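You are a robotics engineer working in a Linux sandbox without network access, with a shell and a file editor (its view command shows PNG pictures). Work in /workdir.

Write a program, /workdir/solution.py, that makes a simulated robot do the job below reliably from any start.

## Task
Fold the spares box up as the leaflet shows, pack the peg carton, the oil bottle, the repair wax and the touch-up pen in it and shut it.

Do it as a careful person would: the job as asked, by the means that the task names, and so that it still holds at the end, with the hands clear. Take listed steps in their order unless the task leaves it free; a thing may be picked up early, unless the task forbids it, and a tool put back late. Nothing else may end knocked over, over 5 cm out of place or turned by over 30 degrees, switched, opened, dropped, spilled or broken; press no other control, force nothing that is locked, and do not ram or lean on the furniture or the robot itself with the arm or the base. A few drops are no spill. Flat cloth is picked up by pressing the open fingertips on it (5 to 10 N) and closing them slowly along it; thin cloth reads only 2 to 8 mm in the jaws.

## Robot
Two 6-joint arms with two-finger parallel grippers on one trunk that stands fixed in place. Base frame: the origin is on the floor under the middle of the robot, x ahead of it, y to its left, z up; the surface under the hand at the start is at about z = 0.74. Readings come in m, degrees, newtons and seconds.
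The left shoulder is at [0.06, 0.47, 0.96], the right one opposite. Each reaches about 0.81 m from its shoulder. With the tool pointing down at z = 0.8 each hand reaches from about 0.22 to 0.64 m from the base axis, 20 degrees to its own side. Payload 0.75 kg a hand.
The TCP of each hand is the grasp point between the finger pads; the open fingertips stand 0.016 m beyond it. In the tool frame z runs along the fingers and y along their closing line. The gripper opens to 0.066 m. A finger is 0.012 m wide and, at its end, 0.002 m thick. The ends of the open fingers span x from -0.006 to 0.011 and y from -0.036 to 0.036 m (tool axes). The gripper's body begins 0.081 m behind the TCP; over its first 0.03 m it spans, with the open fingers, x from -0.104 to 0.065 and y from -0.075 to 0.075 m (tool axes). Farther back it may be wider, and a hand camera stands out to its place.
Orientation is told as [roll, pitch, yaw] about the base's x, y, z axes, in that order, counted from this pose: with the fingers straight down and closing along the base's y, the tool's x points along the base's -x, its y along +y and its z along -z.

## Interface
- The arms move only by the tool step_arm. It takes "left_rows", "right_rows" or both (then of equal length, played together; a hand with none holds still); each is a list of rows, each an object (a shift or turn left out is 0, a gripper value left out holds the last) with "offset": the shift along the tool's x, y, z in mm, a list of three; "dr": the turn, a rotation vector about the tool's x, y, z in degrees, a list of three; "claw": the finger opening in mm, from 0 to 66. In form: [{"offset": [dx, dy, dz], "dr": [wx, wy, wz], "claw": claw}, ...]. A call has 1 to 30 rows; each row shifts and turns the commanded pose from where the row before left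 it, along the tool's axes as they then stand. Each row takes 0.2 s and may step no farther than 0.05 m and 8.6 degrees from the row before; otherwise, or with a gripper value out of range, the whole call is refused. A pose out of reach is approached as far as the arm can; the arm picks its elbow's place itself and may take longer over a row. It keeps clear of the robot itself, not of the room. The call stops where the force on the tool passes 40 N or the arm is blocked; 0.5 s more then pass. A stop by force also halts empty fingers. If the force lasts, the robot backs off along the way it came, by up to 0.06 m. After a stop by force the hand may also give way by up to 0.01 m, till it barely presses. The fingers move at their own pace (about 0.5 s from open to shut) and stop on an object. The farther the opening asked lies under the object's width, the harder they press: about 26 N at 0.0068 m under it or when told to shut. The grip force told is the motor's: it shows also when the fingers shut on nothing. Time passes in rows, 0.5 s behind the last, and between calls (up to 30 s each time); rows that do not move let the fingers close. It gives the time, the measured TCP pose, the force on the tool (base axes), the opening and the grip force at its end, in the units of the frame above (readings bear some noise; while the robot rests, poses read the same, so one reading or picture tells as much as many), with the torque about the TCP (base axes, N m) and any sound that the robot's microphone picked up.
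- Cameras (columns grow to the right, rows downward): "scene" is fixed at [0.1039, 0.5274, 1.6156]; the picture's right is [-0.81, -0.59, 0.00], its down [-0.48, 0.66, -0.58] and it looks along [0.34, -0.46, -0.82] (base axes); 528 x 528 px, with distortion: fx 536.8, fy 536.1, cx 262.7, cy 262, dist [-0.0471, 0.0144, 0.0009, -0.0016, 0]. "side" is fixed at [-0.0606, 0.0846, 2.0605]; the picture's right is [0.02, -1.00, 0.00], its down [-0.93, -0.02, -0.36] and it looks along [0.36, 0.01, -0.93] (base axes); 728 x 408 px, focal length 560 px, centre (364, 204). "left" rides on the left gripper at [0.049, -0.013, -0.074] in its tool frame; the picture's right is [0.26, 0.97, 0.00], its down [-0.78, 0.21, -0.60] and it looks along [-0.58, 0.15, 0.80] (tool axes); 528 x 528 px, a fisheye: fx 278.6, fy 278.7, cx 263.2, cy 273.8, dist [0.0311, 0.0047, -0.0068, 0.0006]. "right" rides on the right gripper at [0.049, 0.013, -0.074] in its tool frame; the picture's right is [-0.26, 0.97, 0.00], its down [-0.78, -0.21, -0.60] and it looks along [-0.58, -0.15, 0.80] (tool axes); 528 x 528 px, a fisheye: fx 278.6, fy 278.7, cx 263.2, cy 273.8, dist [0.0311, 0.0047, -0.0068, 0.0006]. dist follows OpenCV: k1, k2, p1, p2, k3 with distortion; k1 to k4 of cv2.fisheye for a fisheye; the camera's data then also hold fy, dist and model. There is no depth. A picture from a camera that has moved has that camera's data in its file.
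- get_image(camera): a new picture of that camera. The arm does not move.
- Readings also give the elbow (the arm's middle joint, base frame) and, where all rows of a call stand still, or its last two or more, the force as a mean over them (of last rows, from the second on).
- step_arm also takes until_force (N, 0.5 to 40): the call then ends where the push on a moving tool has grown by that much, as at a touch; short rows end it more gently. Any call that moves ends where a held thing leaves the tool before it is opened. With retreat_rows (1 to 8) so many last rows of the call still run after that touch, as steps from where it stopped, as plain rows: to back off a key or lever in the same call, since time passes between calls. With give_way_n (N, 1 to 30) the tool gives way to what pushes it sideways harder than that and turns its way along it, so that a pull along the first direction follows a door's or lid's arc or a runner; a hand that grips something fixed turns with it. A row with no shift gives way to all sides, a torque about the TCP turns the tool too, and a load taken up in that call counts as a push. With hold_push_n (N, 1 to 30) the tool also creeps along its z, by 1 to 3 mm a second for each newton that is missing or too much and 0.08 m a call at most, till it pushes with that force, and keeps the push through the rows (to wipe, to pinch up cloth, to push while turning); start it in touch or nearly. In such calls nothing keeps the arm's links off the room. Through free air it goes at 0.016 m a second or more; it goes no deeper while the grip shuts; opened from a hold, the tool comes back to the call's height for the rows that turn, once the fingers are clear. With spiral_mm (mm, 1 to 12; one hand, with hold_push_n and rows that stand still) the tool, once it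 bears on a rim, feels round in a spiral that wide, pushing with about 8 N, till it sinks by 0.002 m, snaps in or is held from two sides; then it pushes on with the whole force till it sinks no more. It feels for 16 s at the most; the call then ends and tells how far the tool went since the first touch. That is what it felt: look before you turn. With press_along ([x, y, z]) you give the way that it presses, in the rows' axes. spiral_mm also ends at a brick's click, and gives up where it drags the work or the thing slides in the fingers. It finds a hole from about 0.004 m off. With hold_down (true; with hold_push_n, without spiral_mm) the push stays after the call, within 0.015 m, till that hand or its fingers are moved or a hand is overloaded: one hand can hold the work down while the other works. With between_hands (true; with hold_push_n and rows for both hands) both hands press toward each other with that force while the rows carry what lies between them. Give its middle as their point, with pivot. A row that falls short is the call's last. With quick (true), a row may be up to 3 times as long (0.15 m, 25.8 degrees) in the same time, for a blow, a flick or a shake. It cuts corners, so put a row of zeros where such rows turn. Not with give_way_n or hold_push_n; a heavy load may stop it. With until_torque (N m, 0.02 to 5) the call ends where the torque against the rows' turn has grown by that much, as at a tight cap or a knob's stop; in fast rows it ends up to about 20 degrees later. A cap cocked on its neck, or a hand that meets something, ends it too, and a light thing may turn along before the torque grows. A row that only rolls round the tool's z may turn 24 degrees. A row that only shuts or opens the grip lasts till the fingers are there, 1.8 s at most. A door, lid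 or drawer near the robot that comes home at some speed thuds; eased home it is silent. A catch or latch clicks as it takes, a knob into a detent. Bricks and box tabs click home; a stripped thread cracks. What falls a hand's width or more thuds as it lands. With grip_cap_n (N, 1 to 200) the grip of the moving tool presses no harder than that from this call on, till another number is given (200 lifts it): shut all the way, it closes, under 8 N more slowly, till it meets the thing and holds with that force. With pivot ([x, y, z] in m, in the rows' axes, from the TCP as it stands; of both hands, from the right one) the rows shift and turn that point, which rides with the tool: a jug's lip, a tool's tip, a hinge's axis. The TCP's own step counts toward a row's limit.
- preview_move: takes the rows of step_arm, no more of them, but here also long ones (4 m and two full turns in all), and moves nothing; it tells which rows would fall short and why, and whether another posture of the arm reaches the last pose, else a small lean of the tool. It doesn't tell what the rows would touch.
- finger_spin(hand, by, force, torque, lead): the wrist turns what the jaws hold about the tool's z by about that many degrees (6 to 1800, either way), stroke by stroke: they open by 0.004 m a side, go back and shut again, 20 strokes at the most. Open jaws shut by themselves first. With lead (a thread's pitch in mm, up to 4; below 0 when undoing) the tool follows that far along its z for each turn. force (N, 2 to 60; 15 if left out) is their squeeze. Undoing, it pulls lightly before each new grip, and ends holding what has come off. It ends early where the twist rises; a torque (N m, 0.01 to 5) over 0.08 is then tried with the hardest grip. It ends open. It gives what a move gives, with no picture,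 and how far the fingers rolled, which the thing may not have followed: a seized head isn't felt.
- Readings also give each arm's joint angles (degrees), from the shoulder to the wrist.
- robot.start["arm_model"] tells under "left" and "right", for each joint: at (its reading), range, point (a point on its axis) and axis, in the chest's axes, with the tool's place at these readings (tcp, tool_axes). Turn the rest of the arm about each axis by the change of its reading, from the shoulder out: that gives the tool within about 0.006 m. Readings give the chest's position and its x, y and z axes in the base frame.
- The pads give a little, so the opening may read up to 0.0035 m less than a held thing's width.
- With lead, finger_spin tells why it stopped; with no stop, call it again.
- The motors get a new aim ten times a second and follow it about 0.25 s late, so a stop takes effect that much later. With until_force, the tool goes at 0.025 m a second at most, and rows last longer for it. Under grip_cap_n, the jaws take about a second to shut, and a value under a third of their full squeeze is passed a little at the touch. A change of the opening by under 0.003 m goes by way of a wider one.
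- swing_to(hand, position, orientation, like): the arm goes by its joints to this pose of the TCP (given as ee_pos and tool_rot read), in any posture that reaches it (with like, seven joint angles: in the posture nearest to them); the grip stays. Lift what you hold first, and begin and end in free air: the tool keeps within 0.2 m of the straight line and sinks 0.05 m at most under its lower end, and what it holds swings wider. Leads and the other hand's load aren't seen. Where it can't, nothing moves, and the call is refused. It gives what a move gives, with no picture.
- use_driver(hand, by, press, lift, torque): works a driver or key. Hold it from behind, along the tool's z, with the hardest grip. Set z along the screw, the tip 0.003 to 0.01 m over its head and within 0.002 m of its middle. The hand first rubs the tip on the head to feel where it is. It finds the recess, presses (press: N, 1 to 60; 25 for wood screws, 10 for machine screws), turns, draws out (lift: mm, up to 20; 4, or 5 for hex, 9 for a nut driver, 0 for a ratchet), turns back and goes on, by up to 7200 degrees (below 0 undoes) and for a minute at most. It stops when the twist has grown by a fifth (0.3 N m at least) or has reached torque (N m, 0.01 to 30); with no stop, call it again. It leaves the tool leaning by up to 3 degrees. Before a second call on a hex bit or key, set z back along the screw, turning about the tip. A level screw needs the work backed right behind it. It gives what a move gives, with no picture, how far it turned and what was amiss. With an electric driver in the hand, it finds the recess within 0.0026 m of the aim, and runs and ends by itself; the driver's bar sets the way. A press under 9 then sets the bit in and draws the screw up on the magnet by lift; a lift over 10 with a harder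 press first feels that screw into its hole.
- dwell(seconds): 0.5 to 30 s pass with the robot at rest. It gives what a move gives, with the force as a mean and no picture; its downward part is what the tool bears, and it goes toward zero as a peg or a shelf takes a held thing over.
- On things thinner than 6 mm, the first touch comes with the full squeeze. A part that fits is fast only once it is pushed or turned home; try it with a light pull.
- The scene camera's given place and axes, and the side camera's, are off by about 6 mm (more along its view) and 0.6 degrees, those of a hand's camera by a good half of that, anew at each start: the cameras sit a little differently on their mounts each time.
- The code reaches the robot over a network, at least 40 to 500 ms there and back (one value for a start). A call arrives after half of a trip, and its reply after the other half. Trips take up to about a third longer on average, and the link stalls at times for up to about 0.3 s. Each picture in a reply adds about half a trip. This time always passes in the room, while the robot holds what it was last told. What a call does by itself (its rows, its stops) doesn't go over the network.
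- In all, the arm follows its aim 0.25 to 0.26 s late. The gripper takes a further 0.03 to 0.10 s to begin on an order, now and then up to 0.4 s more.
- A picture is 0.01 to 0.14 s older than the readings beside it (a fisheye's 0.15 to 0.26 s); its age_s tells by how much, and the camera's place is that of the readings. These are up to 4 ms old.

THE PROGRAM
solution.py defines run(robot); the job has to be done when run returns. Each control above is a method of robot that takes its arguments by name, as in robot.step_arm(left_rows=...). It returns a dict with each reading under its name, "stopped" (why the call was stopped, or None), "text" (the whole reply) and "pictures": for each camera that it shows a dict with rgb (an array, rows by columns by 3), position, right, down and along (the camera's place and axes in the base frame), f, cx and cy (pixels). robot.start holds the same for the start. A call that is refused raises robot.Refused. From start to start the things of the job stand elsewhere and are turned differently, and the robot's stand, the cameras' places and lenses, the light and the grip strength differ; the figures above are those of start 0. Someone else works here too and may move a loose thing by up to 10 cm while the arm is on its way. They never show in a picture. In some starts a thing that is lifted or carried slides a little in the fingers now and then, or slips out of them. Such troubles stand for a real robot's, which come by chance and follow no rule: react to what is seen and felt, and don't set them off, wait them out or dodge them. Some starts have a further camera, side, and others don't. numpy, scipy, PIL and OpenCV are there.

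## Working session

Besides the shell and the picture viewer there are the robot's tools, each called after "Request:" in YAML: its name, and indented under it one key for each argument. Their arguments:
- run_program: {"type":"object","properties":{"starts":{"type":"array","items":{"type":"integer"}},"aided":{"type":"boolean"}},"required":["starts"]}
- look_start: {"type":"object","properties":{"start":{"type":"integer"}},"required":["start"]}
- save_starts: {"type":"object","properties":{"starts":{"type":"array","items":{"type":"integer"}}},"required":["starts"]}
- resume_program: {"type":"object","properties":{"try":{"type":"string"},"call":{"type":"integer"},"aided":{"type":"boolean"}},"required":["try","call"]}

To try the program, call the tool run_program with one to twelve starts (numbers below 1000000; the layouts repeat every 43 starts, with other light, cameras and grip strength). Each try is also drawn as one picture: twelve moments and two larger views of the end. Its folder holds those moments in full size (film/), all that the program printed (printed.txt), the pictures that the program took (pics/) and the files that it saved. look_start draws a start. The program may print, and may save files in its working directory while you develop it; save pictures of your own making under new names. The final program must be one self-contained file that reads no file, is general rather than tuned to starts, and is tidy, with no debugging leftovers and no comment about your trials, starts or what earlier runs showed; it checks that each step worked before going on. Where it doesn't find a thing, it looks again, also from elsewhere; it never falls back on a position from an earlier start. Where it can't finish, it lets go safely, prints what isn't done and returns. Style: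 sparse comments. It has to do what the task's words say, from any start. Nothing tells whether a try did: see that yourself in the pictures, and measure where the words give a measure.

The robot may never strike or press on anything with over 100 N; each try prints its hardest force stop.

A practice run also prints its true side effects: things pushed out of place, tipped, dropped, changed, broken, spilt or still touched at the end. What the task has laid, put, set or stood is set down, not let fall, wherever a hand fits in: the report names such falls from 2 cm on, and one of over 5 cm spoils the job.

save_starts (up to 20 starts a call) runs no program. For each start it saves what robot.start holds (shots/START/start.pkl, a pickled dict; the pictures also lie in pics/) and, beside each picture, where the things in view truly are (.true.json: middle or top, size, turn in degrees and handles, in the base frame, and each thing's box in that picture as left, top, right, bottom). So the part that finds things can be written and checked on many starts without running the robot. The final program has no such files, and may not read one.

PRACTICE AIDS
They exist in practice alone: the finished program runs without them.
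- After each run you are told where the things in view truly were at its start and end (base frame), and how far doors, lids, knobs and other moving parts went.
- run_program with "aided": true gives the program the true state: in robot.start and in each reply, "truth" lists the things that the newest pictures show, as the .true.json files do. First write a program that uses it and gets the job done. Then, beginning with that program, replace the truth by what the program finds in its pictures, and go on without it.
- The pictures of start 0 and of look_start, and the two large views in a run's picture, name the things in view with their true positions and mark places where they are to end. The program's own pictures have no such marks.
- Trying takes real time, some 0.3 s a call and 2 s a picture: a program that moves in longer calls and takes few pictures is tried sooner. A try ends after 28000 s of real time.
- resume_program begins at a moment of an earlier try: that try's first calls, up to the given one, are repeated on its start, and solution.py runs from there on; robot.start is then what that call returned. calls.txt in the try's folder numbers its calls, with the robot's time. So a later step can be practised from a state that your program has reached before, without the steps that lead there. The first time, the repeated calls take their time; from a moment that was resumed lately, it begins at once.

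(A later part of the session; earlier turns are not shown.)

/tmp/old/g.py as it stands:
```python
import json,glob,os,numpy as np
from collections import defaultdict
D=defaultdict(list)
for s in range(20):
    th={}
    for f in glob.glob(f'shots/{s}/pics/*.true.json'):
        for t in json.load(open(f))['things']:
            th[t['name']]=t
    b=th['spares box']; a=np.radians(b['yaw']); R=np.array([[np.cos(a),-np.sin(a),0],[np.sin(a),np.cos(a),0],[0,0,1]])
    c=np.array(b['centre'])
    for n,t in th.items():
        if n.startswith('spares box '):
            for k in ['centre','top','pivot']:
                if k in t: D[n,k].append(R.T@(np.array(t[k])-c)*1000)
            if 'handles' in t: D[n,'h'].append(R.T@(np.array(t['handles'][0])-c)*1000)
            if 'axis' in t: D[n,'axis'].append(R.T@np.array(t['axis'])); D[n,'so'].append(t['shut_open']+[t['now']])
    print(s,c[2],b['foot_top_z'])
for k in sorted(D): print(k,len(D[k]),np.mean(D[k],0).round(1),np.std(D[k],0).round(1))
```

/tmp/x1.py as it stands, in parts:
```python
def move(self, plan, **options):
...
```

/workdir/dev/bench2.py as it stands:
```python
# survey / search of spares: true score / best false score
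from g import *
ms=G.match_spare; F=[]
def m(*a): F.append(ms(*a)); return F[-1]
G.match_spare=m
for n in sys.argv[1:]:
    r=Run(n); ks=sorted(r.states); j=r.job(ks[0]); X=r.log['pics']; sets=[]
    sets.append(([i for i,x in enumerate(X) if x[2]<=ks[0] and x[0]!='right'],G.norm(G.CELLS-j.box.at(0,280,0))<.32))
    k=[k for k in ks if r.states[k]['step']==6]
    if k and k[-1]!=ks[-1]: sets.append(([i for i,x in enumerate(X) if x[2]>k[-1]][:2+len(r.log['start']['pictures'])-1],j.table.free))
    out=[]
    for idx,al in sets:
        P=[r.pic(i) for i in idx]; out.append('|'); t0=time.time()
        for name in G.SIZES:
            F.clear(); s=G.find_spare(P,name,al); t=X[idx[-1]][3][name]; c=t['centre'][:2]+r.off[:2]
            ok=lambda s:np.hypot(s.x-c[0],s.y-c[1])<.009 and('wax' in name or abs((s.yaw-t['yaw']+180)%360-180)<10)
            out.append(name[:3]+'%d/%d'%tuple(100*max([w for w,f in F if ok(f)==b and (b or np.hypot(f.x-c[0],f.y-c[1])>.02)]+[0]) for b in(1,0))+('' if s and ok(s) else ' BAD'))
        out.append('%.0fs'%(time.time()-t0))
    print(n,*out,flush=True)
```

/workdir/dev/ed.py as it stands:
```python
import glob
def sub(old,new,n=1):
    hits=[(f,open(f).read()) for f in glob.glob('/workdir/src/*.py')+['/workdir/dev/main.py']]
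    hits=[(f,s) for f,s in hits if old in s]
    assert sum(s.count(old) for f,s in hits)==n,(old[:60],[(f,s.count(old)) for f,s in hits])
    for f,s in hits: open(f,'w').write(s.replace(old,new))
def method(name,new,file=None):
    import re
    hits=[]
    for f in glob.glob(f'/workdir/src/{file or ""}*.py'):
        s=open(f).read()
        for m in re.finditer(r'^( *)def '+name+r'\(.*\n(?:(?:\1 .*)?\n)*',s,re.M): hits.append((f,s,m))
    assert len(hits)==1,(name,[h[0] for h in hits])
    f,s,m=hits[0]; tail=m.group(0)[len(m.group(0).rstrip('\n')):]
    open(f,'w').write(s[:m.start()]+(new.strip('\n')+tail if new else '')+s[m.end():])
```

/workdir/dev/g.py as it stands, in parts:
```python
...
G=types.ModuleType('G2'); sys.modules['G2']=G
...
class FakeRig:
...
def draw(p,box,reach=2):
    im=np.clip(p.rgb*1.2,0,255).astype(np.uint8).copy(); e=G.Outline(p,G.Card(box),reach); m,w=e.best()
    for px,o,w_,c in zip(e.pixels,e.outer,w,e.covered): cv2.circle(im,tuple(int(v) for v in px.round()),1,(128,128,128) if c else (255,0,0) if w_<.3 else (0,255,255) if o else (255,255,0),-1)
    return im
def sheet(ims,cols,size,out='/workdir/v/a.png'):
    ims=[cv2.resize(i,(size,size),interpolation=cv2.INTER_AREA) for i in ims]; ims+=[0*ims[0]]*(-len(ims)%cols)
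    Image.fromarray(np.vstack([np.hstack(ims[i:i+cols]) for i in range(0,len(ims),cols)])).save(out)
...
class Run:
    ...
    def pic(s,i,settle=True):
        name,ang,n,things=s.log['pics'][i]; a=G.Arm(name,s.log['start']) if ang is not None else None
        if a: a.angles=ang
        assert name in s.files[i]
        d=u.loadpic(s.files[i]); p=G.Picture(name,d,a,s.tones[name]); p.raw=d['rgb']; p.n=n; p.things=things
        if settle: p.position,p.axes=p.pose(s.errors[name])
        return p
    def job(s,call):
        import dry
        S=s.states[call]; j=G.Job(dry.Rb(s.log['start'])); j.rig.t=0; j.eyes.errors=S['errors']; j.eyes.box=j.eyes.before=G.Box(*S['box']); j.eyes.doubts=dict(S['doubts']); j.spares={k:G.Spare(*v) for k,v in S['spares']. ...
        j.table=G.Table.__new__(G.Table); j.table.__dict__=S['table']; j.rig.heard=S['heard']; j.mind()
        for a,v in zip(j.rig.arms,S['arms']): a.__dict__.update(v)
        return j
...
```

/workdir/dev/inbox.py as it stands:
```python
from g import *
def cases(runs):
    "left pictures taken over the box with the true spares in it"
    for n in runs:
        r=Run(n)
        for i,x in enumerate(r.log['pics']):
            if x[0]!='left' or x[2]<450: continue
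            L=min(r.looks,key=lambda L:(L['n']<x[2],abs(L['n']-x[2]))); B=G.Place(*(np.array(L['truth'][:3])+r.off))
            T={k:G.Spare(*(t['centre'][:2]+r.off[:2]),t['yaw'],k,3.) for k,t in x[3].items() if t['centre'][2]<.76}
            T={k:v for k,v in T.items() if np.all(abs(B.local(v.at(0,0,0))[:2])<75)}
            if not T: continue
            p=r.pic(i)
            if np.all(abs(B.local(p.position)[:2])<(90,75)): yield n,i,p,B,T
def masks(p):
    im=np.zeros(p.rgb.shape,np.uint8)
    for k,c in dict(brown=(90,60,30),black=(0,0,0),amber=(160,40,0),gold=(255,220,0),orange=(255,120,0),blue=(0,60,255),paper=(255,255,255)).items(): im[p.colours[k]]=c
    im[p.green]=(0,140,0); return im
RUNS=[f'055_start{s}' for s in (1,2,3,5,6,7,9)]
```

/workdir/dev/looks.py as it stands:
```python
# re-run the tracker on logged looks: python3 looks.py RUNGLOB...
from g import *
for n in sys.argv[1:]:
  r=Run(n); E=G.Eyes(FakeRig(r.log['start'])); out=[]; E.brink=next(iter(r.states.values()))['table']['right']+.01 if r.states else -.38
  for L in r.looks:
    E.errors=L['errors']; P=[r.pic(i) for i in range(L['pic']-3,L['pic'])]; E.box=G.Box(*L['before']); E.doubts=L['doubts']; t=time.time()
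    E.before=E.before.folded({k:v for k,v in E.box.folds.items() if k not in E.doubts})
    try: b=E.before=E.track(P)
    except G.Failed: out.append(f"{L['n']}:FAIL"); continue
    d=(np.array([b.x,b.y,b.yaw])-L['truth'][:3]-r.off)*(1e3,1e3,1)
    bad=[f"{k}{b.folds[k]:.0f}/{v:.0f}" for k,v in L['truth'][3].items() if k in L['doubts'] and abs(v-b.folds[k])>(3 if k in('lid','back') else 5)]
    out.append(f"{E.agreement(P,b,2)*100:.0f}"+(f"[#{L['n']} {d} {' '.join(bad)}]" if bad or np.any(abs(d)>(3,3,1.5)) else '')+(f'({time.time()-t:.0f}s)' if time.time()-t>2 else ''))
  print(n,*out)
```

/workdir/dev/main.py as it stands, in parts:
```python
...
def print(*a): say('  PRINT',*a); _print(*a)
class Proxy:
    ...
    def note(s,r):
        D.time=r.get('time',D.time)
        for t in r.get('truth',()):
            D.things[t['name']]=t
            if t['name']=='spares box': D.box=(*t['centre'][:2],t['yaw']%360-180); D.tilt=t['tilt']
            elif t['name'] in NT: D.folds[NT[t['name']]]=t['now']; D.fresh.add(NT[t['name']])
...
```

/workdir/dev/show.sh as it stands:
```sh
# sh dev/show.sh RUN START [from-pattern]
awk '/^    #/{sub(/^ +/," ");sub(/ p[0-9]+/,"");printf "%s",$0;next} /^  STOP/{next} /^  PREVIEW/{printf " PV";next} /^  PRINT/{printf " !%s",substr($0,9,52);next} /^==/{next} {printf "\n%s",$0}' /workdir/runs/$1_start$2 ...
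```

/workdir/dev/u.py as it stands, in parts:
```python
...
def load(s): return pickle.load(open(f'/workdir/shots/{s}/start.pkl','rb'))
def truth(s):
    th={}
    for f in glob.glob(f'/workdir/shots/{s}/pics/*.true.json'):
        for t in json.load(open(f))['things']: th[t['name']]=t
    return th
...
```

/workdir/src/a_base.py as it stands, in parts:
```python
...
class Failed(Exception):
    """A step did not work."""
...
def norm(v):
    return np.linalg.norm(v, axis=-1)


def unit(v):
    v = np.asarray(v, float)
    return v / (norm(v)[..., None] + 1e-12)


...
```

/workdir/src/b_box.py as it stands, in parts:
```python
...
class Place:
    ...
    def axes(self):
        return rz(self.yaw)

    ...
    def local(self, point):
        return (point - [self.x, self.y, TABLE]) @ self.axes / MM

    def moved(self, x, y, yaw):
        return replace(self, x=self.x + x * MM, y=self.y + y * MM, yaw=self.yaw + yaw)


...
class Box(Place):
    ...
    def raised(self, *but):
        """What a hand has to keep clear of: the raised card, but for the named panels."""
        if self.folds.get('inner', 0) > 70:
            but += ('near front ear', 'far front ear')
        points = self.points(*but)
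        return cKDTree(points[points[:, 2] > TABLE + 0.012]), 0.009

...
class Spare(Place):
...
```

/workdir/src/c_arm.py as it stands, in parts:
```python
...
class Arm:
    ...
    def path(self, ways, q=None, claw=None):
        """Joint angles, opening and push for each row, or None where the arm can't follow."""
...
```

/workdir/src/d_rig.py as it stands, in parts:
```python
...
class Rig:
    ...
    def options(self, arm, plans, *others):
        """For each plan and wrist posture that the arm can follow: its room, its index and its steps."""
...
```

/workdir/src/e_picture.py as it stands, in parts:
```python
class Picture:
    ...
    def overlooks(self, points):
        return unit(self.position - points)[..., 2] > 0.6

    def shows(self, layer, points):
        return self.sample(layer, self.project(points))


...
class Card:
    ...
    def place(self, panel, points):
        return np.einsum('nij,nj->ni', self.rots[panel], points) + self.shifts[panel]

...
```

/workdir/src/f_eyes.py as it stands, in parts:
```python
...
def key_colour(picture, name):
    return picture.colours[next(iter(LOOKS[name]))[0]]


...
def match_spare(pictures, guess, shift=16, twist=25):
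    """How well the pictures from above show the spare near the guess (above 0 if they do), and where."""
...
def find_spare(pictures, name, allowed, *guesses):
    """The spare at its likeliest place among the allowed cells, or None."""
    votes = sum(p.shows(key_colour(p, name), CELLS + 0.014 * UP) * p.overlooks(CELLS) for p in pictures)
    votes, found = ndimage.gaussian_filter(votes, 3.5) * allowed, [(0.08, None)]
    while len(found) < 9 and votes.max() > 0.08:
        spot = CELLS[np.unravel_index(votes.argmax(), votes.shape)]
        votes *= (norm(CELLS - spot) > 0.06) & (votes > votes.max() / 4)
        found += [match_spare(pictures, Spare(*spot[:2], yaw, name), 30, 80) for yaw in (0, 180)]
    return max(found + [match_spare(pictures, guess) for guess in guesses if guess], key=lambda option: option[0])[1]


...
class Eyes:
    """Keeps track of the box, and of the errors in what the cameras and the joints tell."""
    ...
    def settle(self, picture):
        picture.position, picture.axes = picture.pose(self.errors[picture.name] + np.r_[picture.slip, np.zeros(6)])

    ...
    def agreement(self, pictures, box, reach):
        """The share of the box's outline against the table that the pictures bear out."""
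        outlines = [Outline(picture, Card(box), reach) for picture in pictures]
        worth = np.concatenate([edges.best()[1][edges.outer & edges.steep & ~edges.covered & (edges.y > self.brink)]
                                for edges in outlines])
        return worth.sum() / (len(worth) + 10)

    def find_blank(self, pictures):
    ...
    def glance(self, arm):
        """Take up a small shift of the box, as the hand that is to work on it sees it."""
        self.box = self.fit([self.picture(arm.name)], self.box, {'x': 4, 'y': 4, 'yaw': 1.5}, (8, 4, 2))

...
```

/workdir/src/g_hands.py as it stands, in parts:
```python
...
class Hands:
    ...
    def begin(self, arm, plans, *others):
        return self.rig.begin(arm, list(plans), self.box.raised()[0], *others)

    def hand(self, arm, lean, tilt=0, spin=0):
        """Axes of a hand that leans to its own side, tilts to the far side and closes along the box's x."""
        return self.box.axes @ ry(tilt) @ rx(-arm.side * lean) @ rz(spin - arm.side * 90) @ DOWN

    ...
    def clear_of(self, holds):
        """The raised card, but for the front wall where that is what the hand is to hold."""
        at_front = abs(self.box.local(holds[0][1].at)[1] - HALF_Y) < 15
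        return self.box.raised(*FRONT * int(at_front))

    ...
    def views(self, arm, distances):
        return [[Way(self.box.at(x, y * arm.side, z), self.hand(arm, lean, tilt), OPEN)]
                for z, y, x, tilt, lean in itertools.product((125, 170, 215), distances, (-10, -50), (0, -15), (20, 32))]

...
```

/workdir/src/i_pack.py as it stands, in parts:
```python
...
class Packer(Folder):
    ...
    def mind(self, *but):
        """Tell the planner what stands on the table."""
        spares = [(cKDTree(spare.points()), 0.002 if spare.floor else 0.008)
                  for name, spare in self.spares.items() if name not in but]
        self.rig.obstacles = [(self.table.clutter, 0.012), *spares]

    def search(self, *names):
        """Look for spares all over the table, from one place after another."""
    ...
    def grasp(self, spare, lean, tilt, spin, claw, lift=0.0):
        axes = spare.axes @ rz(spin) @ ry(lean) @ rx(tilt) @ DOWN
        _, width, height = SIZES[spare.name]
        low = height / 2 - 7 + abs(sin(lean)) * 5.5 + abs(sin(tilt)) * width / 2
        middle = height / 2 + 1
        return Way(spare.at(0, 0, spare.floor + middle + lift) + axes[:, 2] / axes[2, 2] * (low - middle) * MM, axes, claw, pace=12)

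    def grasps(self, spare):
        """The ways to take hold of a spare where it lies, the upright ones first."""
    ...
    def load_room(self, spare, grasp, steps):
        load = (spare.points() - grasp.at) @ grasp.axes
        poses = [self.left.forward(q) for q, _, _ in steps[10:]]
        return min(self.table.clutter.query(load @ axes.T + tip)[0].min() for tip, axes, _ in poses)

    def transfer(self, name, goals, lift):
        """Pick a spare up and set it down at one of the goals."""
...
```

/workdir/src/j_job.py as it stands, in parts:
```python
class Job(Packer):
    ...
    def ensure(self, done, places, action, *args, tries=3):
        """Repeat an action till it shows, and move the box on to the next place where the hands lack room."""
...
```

View /workdir/v/a.png

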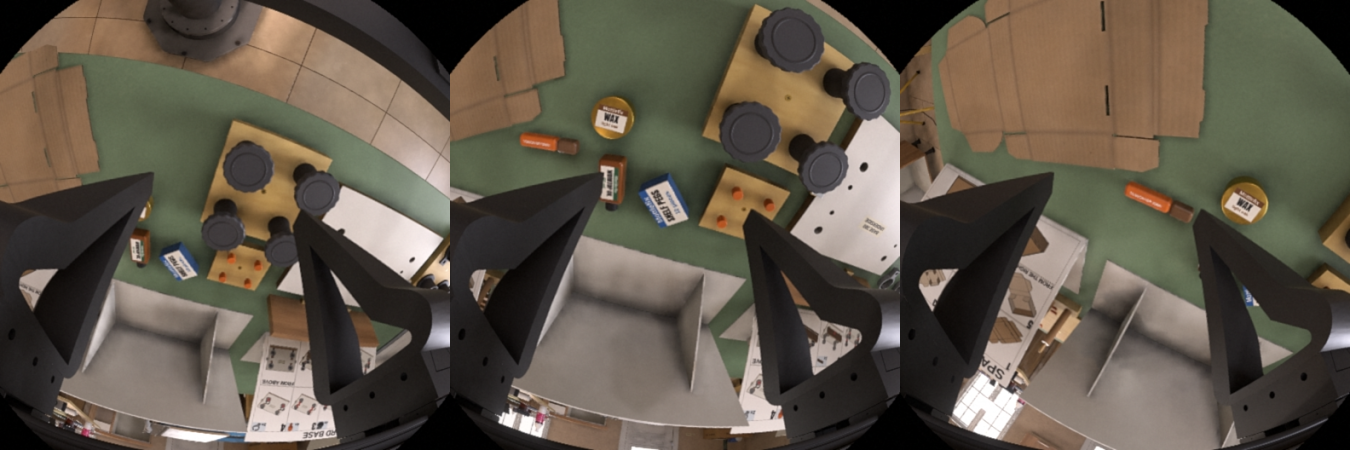

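```bash
cd /workdir/dev; export OMP_NUM_THREADS=1 OPENBLAS_NUM_THREADS=1
cat > /tmp/x.py <<'E'
from ed import sub, method
sub("""    while len(found) < 9 and votes.max() > 0.08:
        spot = CELLS[np.unravel_index(votes.argmax(), votes.shape)]
        votes *= (norm(CELLS - spot) > 0.06) & (votes > votes.max() / 4)
""","""    found += [match_spare(pictures, guess) for guess in guesses if guess]
    while len(found) < 16 and votes.max() > 0.08 and max(worth for worth, _ in found) < 0.15 + 0.1 * len(pictures):
        spot = CELLS[np.unravel_index(votes.argmax(), votes.shape)]
        votes *= norm(CELLS - spot) > 0.06
""")
sub("max(found + [match_spare(pictures, guess) for guess in guesses if guess], key","max(found, key")
E
python3 - < /tmp/x.py; python3 bench2.py 055_start9 &
cat > moved.py <<'E'
import pickle,sys,numpy as np
for n in sys.argv[1:]:
    L=pickle.load(open(f'/workdir/runs/{n}/log.pkl','rb')); last={}; out=[]
    for _,_,c,T in L['pics']:
        for k,t in T.items():
            if k in last and np.linalg.norm(np.subtract(t['centre'],last[k]))>.006: out.append(f"#{c}{k[:3]}{int(1e3*np.linalg.norm(np.subtract(t['centre'],last[k])))}")
            last[k]=t['centre']
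    print(n,*out)
E
python3 moved.py 055_start{1,2,3,5,6,7,9,10} 050_start{0,4,8,12,19}; wait; for s in 1 2 3 5 6 7 9 10; do sh show.sh 055 $s | sed -n 2p; done; sh show.sh 055 6 pack
```

```text
055_start1 #70tou88 #601rep224 #620peg156 #640oil299 #664peg43 #664oil40 #664rep42 #685peg8 #685oil27 #712oil27 #729peg12 #729tou157 #759oil6 #783peg6 #783oil6 #783rep6 #783tou6 #806peg10 #806oil10 #806rep11 #806tou10
055_start2 #71peg175 #734rep225 #751peg213 #768oil209 #784peg8 #784tou136 #801tou31 #832rep6 #832tou22
055_start3 #540rep262 #557peg148 #576oil300 #594peg9 #594tou263
055_start5 #586rep415 #606peg325 #625peg7 #625oil351 #646peg71 #646oil55 #646rep55 #664peg42 #664oil29 #664rep39 #664tou397 #689peg99 #689oil96 #689rep97 #689tou102 #707peg19 #707oil17 #707rep19 #707tou21 #725peg21 #725oil15 #725rep16 #725tou28 #743peg21 #743oil26 #743rep27 #743tou16 #761peg15 #761oil9 #761rep15 #761tou22 #779peg21 #779oil17 #779rep13 #779tou32
055_start6 #653rep319 #672peg202 #691oil371 #737peg6 #737tou269
055_start7 #537rep282 #555peg194 #575oil260 #592peg13 #592tou212
055_start9 #562rep94 #581rep323 #599peg353 #617peg6 #617oil352 #634peg13 #634tou165
055_start10 #71peg43 #661rep72 #671rep238 #690peg188 #716peg59 #716rep57 #734peg25 #734rep25 #752peg17 #752rep13 #770peg20 #770rep28 #788peg14 #788rep12 #806peg22 #806rep11
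050_start0
050_start4 #70rep60 #396peg10
050_start8
050_start12 #539rep281 #556peg148 #575oil359 #592peg8 #592tou185 #624oil6 #624rep6 #624tou6
050_start19 #71peg69
055_start9 | peg231/0 oil32/0 rep242/0 tou0/0 BAD 22s | peg95/0 oil14/0 rep54/0 tou49/0 8s
set_aside touch-up pen #78 t126 B339,-169,13 d-0.2,-0.6,-0.0 a0.81
set_aside peg carton #80 t133 B380,-179,-24 d-0.2,-0.1,0.1 a0.76
bring 398,-140,0 #80 t116 B397,-141,3 d0.4,0.5,0.6 a0.81
bring 398,-140,0 #75 t110 B351,-66,-13 d-0.1,-0.5,-0.1 a0.76
bring 398,-140,0 #76 t113 B394,-99,-31 d-0.3,-0.2,-0.5 a0.64
bring 398,-140,0 #80 t136 B395,-140,2 d0.8,-0.3,-0.3 a0.78
bring 430,-140,0 #77 t128 B443,-140,5 d-0.1,-0.5,0.2 a0.78
set_aside peg carton #79 t125 B357,-190,-20 d0.4,-0.8,-0.0 a0.75
pack repair wax #662 t1273 B380,-11,18 d-1.7,-1.3,0.1 a0.70 back32/33
      rep8,-44/6,-43,14,37
pack peg carton #681 t1313 B380,-11,18 d-1.7,-1.4,0.1 a0.70 fbe94/97?
      peg6,24/4,25,16,-1 rep8,-44/6,-43,14,37
pack oil bottle #699 t1346 B377,-11,18 d-1.5,-0.7,0.2 a0.70
      peg6,24/8,26,16,0 oil-61,-9/-50,-4,16,0 rep8,-44/7,-42,14,37
pack oil bottle !pack: the oil bottle is not where it seemed #727 t1387 B376,-12,18 d-2.0,-1.3,0.2 a0.70
      peg6,24/8,26,16,0 oil-47,-10/-50,-4,16,0 rep8,-44/7,-42,14,37
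pack touch-up pen #746 t1427 B377,-11,18 d-1.6,-0.9,0.1 a0.70 fbe97/97?
      peg6,24/2,27,16,-2 oil-47,-10/-50,-4,16,0 rep8,-44/7,-42,14,37 tou54,-4/53,-3,11,0
shut #771 t1468 B378,-13,18 d-1.2,-0.6,-0.2 a0.72 back89/88 lid89/93 flap136/87 fbe97/92 fw82/88 nbe103/93 nw83/96
      peg6,24/3,26,16,-2 oil-47,-10/-50,-4,16,0 rep8,-44/7,-42,14,37 tou54,-4/53,-4,11,-1 !The box is folded, packed and shut.
END t1477 cpu145 ns90 front90 fw88 lid93 back88 fs90 fbe92 nbe93 nw96 flap87 ffe90 rim82 nfe90 inner97
```

```bash
cd /workdir/dev; export OMP_NUM_THREADS=1 OPENBLAS_NUM_THREADS=1
cat > /tmp/x.py <<'E'
from g import *
from inbox import masks
np.set_printoptions(precision=3)
A=np.array([[*u.truth(n)[k]['centre'][:2]] for n in range(20) for k in G.SIZES]); print(A.min(0),A.max(0))
r=Run('055_start9'); X=r.log['pics']; idx=[i for i,x in enumerate(X) if x[2]<62 and x[0]!='right']; print(r.job(min(r.states)).box.at(0,280,0))
P=[r.pic(i) for i in idx]; print(G.match_spare(P,G.Spare(.554,.05,93,'touch-up pen')))
v=sum(p.shows(G.key_colour(p,'touch-up pen'),G.CELLS+.014*G.UP)*p.overlooks(G.CELLS) for p in P)
sheet([masks(P[4]),cv2.cvtColor(np.uint8(np.clip(v*40,0,255))[::-1,::-1],cv2.COLOR_GRAY2RGB)],2,400)
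E
python3 - < /tmp/x.py
```

```text
[0.234 0.009] [0.607 0.326]
[0.348 0.132 0.74 ]
(np.float64(1.6335925328588656), Spare(x=np.float64(0.556), y=np.float64(0.045), yaw=np.float64(93.0), name='touch-up pen', floor=0.0))
```

View /workdir/v/a.png

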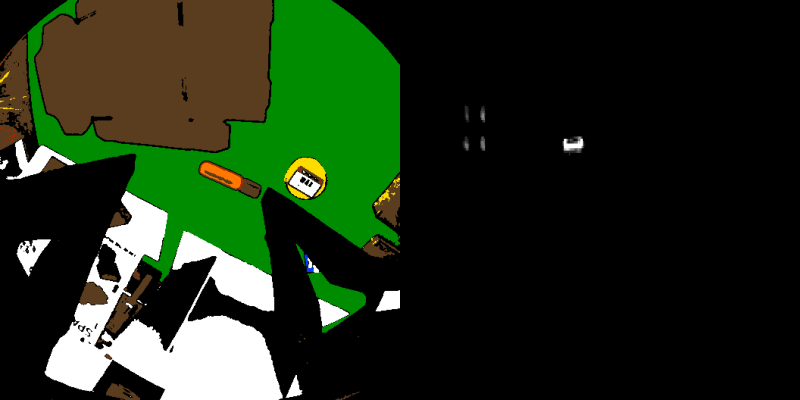

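```bash
cd /workdir/dev; export OMP_NUM_THREADS=1 OPENBLAS_NUM_THREADS=1
cat > /tmp/x.py <<'E'
from ed import sub, method
sub("30, 80) for yaw in (0, 180)]","30, 40) for yaw in range(0, 360, 90)]")
sub("len(found) < 16 and votes.max() > 0.08 and max(worth for worth, _ in found) < 0.15 + 0.1 * len(pictures)","len(found) < 20 and votes.max() > 0.08 and max(worth for worth, _ in found) < 0.18 + 0.02 * len(pictures)")
# sag
sub("        self.error = np.zeros(6)\n","        self.error, self.sag = np.zeros(6), SAG\n")
sub("q - self.error - SAG +","q - self.error - self.sag +")
sub("""    def forward(self, q):
""","""    def learn_sag(self):
        \"\"\"At rest in free air: what the joints lag beyond their friction is sag, and so is a share of the rest.\"\"\"
        lag = self.angles + self.error - self.joints
        self.sag = np.clip(self.sag + lag - 0.8 * np.clip(lag, -FRICTION - 0.004, FRICTION + 0.004), -0.04, 0.04)

    def forward(self, q):
""")
sub("""                    self.move({arm: ways})
                    return plans""","""                    self.move({arm: ways})
                    arm.learn_sag()
                    return plans""")
sub("""    def correct(self, arm, along""","""    def bear_down(self, arm):
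        \"\"\"Go deeper till the hand feels that it presses as it should.\"\"\"
        for _ in range(5):
            missing = -arm.push[2] - arm.force[2]
            if abs(missing - 0.15 * arm.push[2]) < -0.5 * arm.push[2]:
                break
            arm.trim = arm.trim - arm.forward(arm.joints)[2][:, 2] * missing / STIFFNESS
            self.move({arm: [Way(push=arm.push)]})

    def correct(self, arm, along""")
sub("""                ways += [Way(b, push=4 * unit(b - a) - 7 * UP) for a, b in zip(path, path[1:])]
""","""                pull = np.interp(norm(path[-1] - path[0]), (0, 0.05), (0, 3.5))
                ways += [Way(b, push=pull * unit(b - a) - 7 * UP) for a, b in zip(path, path[1:])]
""")
sub("""            self.move({arm: ways[:2]})
""","""            self.move({arm: ways[:2]})
            self.rig.bear_down(arm)
""")
sub("""        self.move({arm: self.begin(arm, holds, self.clear_of(holds), *others)})
""","""        self.move({arm: self.begin(arm, holds, self.clear_of(holds), *others)})
        self.rig.bear_down(arm)
""")
method('make_way','''
    def make_way(self, arm, distances=(150, 180)):
        self.begin(arm, self.views(arm, distances), (self.box.raised()[0], 0.03))
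''')
sub("        self.begin(self.left, self.views(self.left, (240, 270)))\n","        self.make_way(self.left, (240, 270))\n")
# packing
sub("SLOTS = {'repair wax': (6, -46), 'peg carton': (6, 20), 'oil bottle': (-49, -6), 'touch-up pen': (55, -6)}",
"# The carton comes last: the fingers that set it down push its neighbours toward free room.\nSLOTS = {'repair wax': (4, -46), 'oil bottle': (-48, 0), 'touch-up pen': (56, -2), 'peg carton': (8, 17)}")
sub("find_spare(pictures, name, self.table.free))]","find_spare(pictures, name, self.table.free, self.spares.get(name)))]")
sub("            names = [name for name in names if not self.note(","            names = [name for name in names\n                     if not self.note(")
method('sighted','''
    def sighted(self, spare, picture=None):
        """Note where the left hand sees a spare that should lie under it."""
        around = self.table.free & (norm(CELLS - spare.at(0, 0, 0)) < 0.13)
        return self.note(find_spare([picture or self.eyes.picture('left')], spare.name, around, spare))

    def peer(self):
        """Look down into the box and note how the spares lie in it."""
        poses = [self.hand(self.left, lean, -8, spin) for lean in (12, 0, 24) for spin in (0, 180, 90)]
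        self.make_way(self.right, AFAR)
        self.begin(self.left, [[Way(self.box.at(0, 0, 25) - axes @ [0.047, -0.013, 0.1], axes, OPEN)] for axes in poses])
        picture = self.eyes.glance(self.left)
        lost = [name for name, spare in self.spares.items() if spare.floor and not self.sighted(spare, picture)]
        if lost:
            self.search(*lost)
''')
sub("""        self.box = self.fit([self.picture(arm.name)], self.box, {'x': 4, 'y': 4, 'yaw': 1.5}, (8, 4, 2))
""","""        picture = self.picture(arm.name)
        self.box = self.fit([picture], self.box, {'x': 4, 'y': 4, 'yaw': 1.5}, (8, 4, 2))
        return picture
""")
sub("self.make_way(self.left, (240, 270))","self.make_way(self.left, AFAR)")
sub("distances=(150, 180)","distances=AT_HAND")
sub("FRONT = ('front', 'rim', 'inner', 'near tab', 'far tab')\n","FRONT = ('front', 'rim', 'inner', 'near tab', 'far tab')\nAT_HAND, AFAR = (150, 180), (240, 270)\n")
method('transfers','''
    def transfers(self, spare, goals, lift):
        """Plans to carry a spare. In the box it touches down where there is most room, and slides to its place."""
        L, width = self.left, SIZES[spare.name][1]
        for (lean, tilt, spin), take in self.grasps(spare):
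            for goal, flip in itertools.product(goals, (0, 180)):
                def there(height, claw=None, short=0):
                    return self.grasp(goal.moved(*self.box.axes[:2, 1] * short * bool(goal.floor), 0), lean, 0, flip, claw, height)
                up, over = self.grasp(spare, lean, tilt, spin, None, lift), replace(there(lift, None, 8), pace=18)
                for carry in ([replace(up, at=(up.at + over.at) / 2, pace=18), over], [over]):
                    ways = [*take, Way(claw=width, rows=5), up, *carry, there(30, None, 8), replace(there(4, None, 8), pace=7),
                            replace(there(2), pace=4), replace(there(0), push=-4 * UP, rows=2), Way(claw=width + 6, rows=4),
                            there(55)]
                    steps = next((option[2] for option in self.rig.options(L, [ways]) if option[0] > -0.004), None)
                    if steps and self.load_room(spare, take[-1], steps[len(L.path(take, steps[0][0])):]) > 0.004:
                        yield goal.moved(0, 0, flip - spin), ways
''')
sub("""        self.move({L: ways[2:-4]})
        self.settle(L)
        self.move({L: ways[-4:]})
        if not self.sighted(goal):
            self.search(name)
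""","""        self.move({L: ways[2:-5]})
        self.settle(L)
        self.move({L: ways[-5:]})
        self.note(goal)
        self.mind()
""")
method('packed','''
    def packed(self, name):
        """Whether a spare lies clear of the wings and the flap, and not on one that went in before it."""
        if not self.spares[name].floor:
            return False
        points = self.box.local(self.spares[name].points())[:, :2]
        under = [cKDTree(self.box.local(self.spares[other].points())[:, :2])
                 for other in itertools.takewhile(name.__ne__, SLOTS)]
        return (np.all(points > (-82, -82)) and np.all(points < (82, 58))
                and all(np.mean(tree.query(points)[0] < 2.5) < 0.08 for tree in under))
''')
method('pack','''
    def pack(self, name):
        self.make_way(self.right, AFAR)
        self.transfer(name, [Spare(*self.box.at(*SLOTS[name], 0)[:2], self.box.yaw + 90, name, CARD)], WALL + 15)
        self.peer()
''')
sub("""[:20]], 40)
""","""[:20]], 40)
        if not self.sighted(self.spares[name]):
            self.search(name)
""")
sub("""        for name in SLOTS:
            if not self.ensure(lambda: self.packed(name), places, self.pack, name, tries=4):
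                raise Failed(f'the {name} is not in the box')
""","""        for name in [*SLOTS, *SLOTS]:
            self.ensure(lambda: self.packed(name), places, self.pack, name, tries=2)
        for name in SLOTS:
            if not self.spares[name].floor:
                raise Failed(f'the {name} is not in the box')
""")
E
python3 - < /tmp/x.py; python3 bench2.py 055_start{9,10} &
cat > /tmp/y.py <<'E'
from g import *
r=Run('055_start9'); L=[L for L in r.looks if L['n']==668][0]; P=[r.pic(i) for i in range(L['pic']-3,L['pic'])]
print(L['before'][3],L['doubts'],L['after'])
E=G.Eyes(FakeRig(r.log['start'])); E.errors=L['errors']; E.brink=-.4
for k in('before','after'):
    b=G.Box(*L[k]); print(E.agreement(P,b,2),[p.shows(p.green,b.points()).mean().round(2) for p in P])
sheet([draw(p,G.Box(*L[k])) for k in('before','after') for p in P],3,420)
E
python3 - < /tmp/y.py; wait; sh show.sh 055 9 shut
```

```text
{'base': 0.0, 'front': 90, 'rim': 90, 'inner': 90, 'back': 89, 'lid': 92, 'flap': 87, 'far side': 90, 'far front ear': 90, 'far back ear': np.float64(95.63426214741753), 'far wing': np.float64(93.98820661180144), 'far tab': 0.0, 'near side': 90, 'near front ear': 90, 'near back ear': np.float64(100.43450225270676), 'near wing': np.float64(98.32765343609628), 'near tab': 0.0} {'far back ear': 7, 'near back ear': 7, 'back': 30, 'far wing': 7, 'near wing': 7, 'flap': 30, 'lid': 30} (np.float64(0.3911366233960376), np.float64(-0.081039536742396), np.float64(14.412484580414642), {'base': 0.0, 'front': 90, 'rim': 90, 'inner': 90, 'back': np.float64(90.10646070899249), 'lid': np.float64(-0.7192289711246521), 'flap': np.float64(72.59142133202113), 'far side': 90, 'far front ear': 90, 'far back ear': np.float64(96.08706953975964), 'far wing': np.float64(94.48820661180144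), 'far tab': 0.0, 'near side': 90, 'near front ear': 90, 'near back ear': np.float64(98.50834069231536), 'near wing': np.float64(105.74446137055212), 'near tab': 0.0})
0.4728585039433165 [np.float32(0.02), np.float32(0.0), np.float32(0.0)]
0.7065927082638707 [np.float32(0.1), np.float32(0.01), np.float32(0.0)]
055_start9 | peg231/0 oil31/0 rep243/0 tou162/0 36s | peg95/0 oil14/0 rep54/0 tou49/0 13s
055_start10 | peg203/0 oil80/0 rep155/0 tou192/0 21s | peg38/0 oil17/0 rep43/0 tou60/0 11s
shut #668 t1487 B391,-81,14 d-0.4,-0.1,-0.3 a0.70 back90/88 lid-1/95 flap73/85 fbe96/92 nbe99/92 nw106/95
      peg6,20/-4,22,16,3 oil-46,-3/-49,1,16,0 rep7,-42/5,-43,14,21 tou55,-11/55,-7,11,1
shut #693 t1532 B391,-82,14 d-0.2,-1.1,-0.4 a0.69 back141/88 lid4/95 flap98/85 fbe84/92? nbe83/92
      peg6,20/-4,22,16,3 oil-46,-3/-49,1,16,0 rep7,-42/5,-43,14,21 tou55,-11/55,-7,11,1
shut !shut: the hands have no room side by side #700 t1542 B391,-82,14 d-0.1,-1.4,-0.4 a0.69 nw101/95
      peg6,20/-4,22,16,3 oil-46,-3/-49,1,16,0 rep7,-42/5,-43,14,21 tou55,-11/55,-7,11,1
bring 390,-80,18 !bring: the right hand has no free way #707 t1548 B391,-82,14 d-0.1,-1.3,-0.4 a0.68 flap108/85 fw91/94?
shut !shut: the hands have no room side by side #714 t1556 B392,-82,14 d-0.0,-1.4,-0.4 a0.70
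      peg6,20/-4,22,16,3 oil-46,-3/-49,1,16,0 rep7,-42/5,-43,14,21 tou55,-11/55,-7,11,1
bring 380,-65,22 !bring: the right hand has no free way #721 t1562 B391,-82,14 d-0.1,-1.2,-0.4 a0.68
shut !shut: the hands have no room side by side #728 t1568 B391,-82,14 d-0.3,-1.3,-0.4 a0.68
      peg6,20/-4,22,16,3 oil-46,-3/-49,1,16,0 rep7,-42/5,-43,14,21 tou55,-11/55,-7,11,1
bring 400,-70,12 !bring: the right hand has no free way #735 t1575 B391,-82,14 d-0.1,-1.2,-0.4 a0.70 back138/88
shut !shut: the hands have no room side by side #742 t1581 B391,-82,14 d-0.3,-1.2,-0.4 a0.68 lid7/95 flap114/85 fw94/94?
      peg6,20/-4,22,16,3 oil-46,-3/-49,1,16,0 rep7,-42/5,-43,14,21 tou55,-11/55,-7,11,1 !Stopped: the lid does not stay shut. Not done: shut 
END t1588 cpu234 nfe90 ns90 front89 rim84 inner95 nbe92 nw95 back88 lid95 ffe90 fbe92 fw94 flap85 fs90
```

View /workdir/v/a.png

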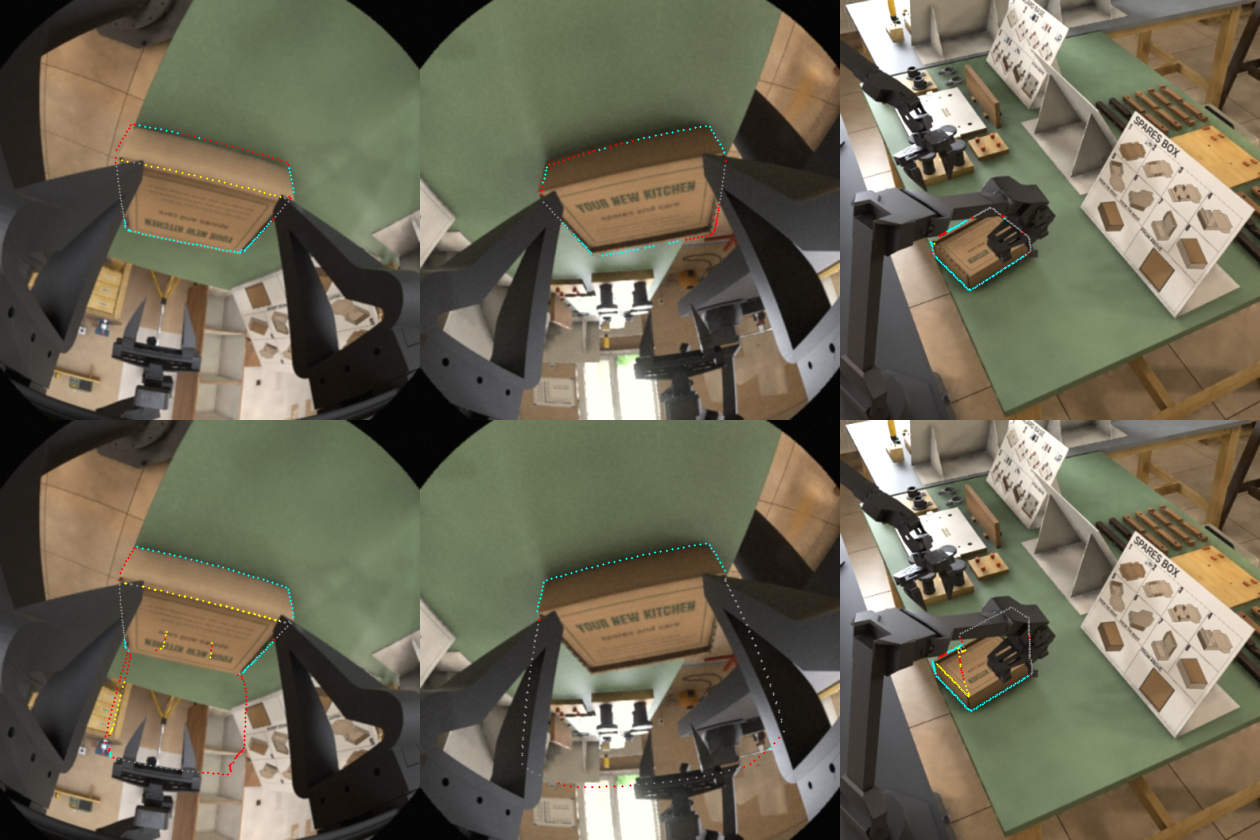

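```bash
cd /workdir/dev; export OMP_NUM_THREADS=1 OPENBLAS_NUM_THREADS=1
cat > /tmp/x.py <<'E'
from ed import sub, method
sub("""        return worth.sum() / (len(worth) + 10)
""","""        absent = max(picture.shows(picture.green, box.points()[::3]).mean() for picture in pictures)
        return worth.sum() / (len(worth) + 10) - 2 * max(absent - 0.012 * reach, 0)
""")
sub("that the pictures bear out.","that the pictures bear out, less for card that isn't there.")
sub("The share of the box's outline against the table that","The share of the box's outline that")
E
python3 - < /tmp/x.py; sed -i 's/+(f.({time.time()-t:.0f}s). if time.time()-t>2 else ..)//' looks.py
timeout 560 python3 looks.py 055_start{9,1} | cut -c1-900 & timeout 560 python3 looks.py 055_start{3,7,6} | cut -c1-900; wait
```

```text
055_start3 81 81 80 79 79 80 80 81 81 81 80 79 79 79 80 80 78 77 73 67 72 77 78 75 78 76 78 79 79 78[#628 [-0.4  0.2  0.3] near back ear98/90 lid89/94 near wing81/94 far back ear101/90 flap70/86]
055_start7 78 77 77 76 75 73 76 76 78 76 76 78 78 78 78 77 78 77 70 62 60 75 78 78 75 74 75 75 74 77[#626 [ 1.6 -1.4 -0.4] near back ear100/90 far back ear103/90 flap68/87 near wing79/94]
055_start6 64 58 77 77 76 74 73 76 73 75 75 75 76 77 76 78 71 69 67 66 66 69 69 69 70 69 66 65 72 70 70 75 73[#634 [-1.3 -1.4 -0. ] back32/41] 70 70 70 70 70 72[#771 [-1.2 -0.6 -0.2] far wing82/88 lid89/93 far back ear97/92 near back ear103/93 near wing83/96 flap136/87]
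055_start9 79 79 74 72 71 73 76 76 76 76 65 66 66 54 51 53 52 51 50 50 48 46 44 44 53 61 67 74 74 64 64 64 67[#668 [ 0.1  0.2 -0.4] near back ear101/92 lid90/95 far back ear83/92 flap53/85] 65[#693 [-0.1  0.  -0.4] near back ear99/92 near wing101/95 lid90/95 far back ear97/92 flap53/85] 69[#700 [-0.1 -1.4 -0.4] near back ear82/92 near wing101/95 back142/88 lid4/95 far back ear84/92 flap99/85] 68[#707 [-0.1 -1.3 -0.4] near back ear82/92 back142/88 lid4/95 far back ear83/92 flap108/85] 70[#714 [-0.  -1.4 -0.4] near back ear83/92 near wing102/95 back142/88 lid4/95 far back ear83/92 flap109/85] 68[#721 [-0.1 -1.2 -0.4] near back ear83/92 near wing102/95 back142/88 lid5/95 far back ear83/92 flap109/85] 68[#728 [-0.3 -1.3 -0.4] near back ear83/92 near wing103/95 back141/88 lid6/95 far back ear82/92 flap110/85] 69[#735 [-0.1 -1.2 -0.4] near back ear83/92 near wing100/95 back138/88 lid6/95 far b
055_start1 81 82 81 81 81 80 81 82 83 83 82 82 81 83 82 83 82 82 82 82 80 81 80 74 75 74 76 76 77 73[#582 [ 0.1 -1.4 -0.9] back31/42] 77 78 77 77 77 77 77 78 76[#761 [-0.2 -1.6 -0.4] far back ear92/99] 78[#785 [-0.2 -1.5 -0.5] far back ear92/99] 78[#808 [ 0.2 -1.2  0. ] far back ear90/99]
```

```bash
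cd /workdir/dev; export OMP_NUM_THREADS=1 OPENBLAS_NUM_THREADS=1
sh show.sh 055 9 | sed -n 1,28p | cut -c1-130
cat > /tmp/y.py <<'E'
from g import *
r=Run('055_start9'); ims=[]
for L in (r.looks[15],r.looks[22]):
    P=[r.pic(i) for i in range(L['pic']-3,L['pic'])]; b=G.Box(*L['after']); print([p.shows(p.green,b.points()).mean().round(2) for p in P]); ims+=[draw(p,b) for p in P]
sheet(ims,3,420)
E
python3 - < /tmp/y.py
```

```text
  box 434,-135,18 off [ 0.5 -1.  -0.3] table 280,-488 err 0,0,0,-2,-1,-2 -2,-1,1,5,0,3 peg2,-4 oil1,-2 rep2,-2 tou2,-4 #61
bring 430,-140,0 #77 t128 B443,-140,5 d-0.1,-0.5,0.2 a0.78
bring 430,-140,0 #93 t153 B430,-143,2 d-0.2,-0.1,-0.3 a0.79
ease_side -1 #113 t196 B430,-143,2 d-0.6,-0.7,0.4 a0.74 fs1/1? ns12/13?
ease_side 1 #132 t232 B429,-141,2 d-1.1,-1.0,-0.1 a0.72 fs10/11? ns17/18?
fold_side 1 #151 t280 B428,-142,1 d-1.0,-0.6,0.2 a0.71 fs85/84? ffe-2/-0 fbe-2/-1
fold_side -1 #170 t334 B429,-142,1 d-0.1,-0.4,0.3 a0.73 ns85/86? nfe-9/-9 nbe-10/-9
fold_ear -1 -1 #189 t368 B431,-144,1 d-0.8,0.1,0.3 a0.76 ns77/77? nbe83/82
fold_ear -1 1 #208 t402 B431,-144,1 d-0.5,0.3,0.3 a0.76 ns69/70? nfe88/86
fold_ear 1 -1 #227 t436 B432,-145,1 d-1.0,-0.5,0.3 a0.76 fs77/75? fbe80/78
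fold_ear 1 1 !fold_ear: the hands have no room side by side #234 t444 B432,-144,1 d-0.9,-0.4,0.3 a0.76
bring 385,-135,0 #245 t460 B384,-135,0 d-0.6,0.4,-0.4 a0.65 ns88/86?
fold_ear 1 1 #264 t495 B383,-135,0 d-0.6,0.6,-0.4 a0.66 fs75/73? ffe77/78 nbe79/82
ease_front #283 t529 B384,-135,1 d-0.1,0.3,0.2 a0.66 front9/8 fs86/84?
bring 370,-125,-5 #294 t547 B371,-128,-4 d-0.5,-0.1,-0.1 a0.54 fs86/85? fbe75/77
raise_front #312 t595 B372,-132,-6 d-0.5,0.2,0.4 a0.51 front33/32 fs81/80?
crease_rim #331 t648 B372,-133,-6 d-0.9,-1.0,0.2 a0.54 front22/21 rim38/42 inner5/1
roll_front
  SHORT 352 [[28.1, 10.6, 0.0, 120.1, -61.2, -0.1, 9.3]] #357 t722 B370,-135,-6 d-0.6,-1.3,-0.5 a0.52 front90/90 rim90/82 inner90/
press_front #369 t741 B370,-135,-6 d-0.6,-1.1,-0.5 a0.51 rim90/85 inner90/94 fbe80/77
bring 370,-100,-3 #380 t762 B367,-103,-2 d-2.0,-0.7,0.7 a0.50 fs90/92? fbe76/77
pinch_ear 1 -1 #399 t807 B367,-103,-2 d-2.1,-1.2,0.3 a0.50 fbe98/97 ns90/89?
pinch_ear -1 -1 #418 t856 B367,-103,-2 d-2.4,-0.9,0.0 a0.48 nbe100/101
raise_back #434 t910 B367,-108,-2 d-2.6,-0.8,0.4 a0.46 back39/39
bend far wing #456 t986 B367,-109,-2 d-2.6,-0.4,0.4 a0.44 fw79/78
wring far wing #475 t1040 B368,-110,-1 d-2.5,-0.5,-0.0 a0.43 fw94/94
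bring 390,-80,18 #486 t1065 B386,-79,18 d-1.3,-0.8,0.5 a0.53
bend near wing #508 t1135 B387,-79,19 d-1.0,-0.0,-0.2 a0.61 fbe95/96? nbe95/100 nw78/77
[np.float32(0.0), np.float32(0.0), np.float32(0.0)]
[np.float32(0.0), np.float32(0.0), np.float32(0.0)]
```

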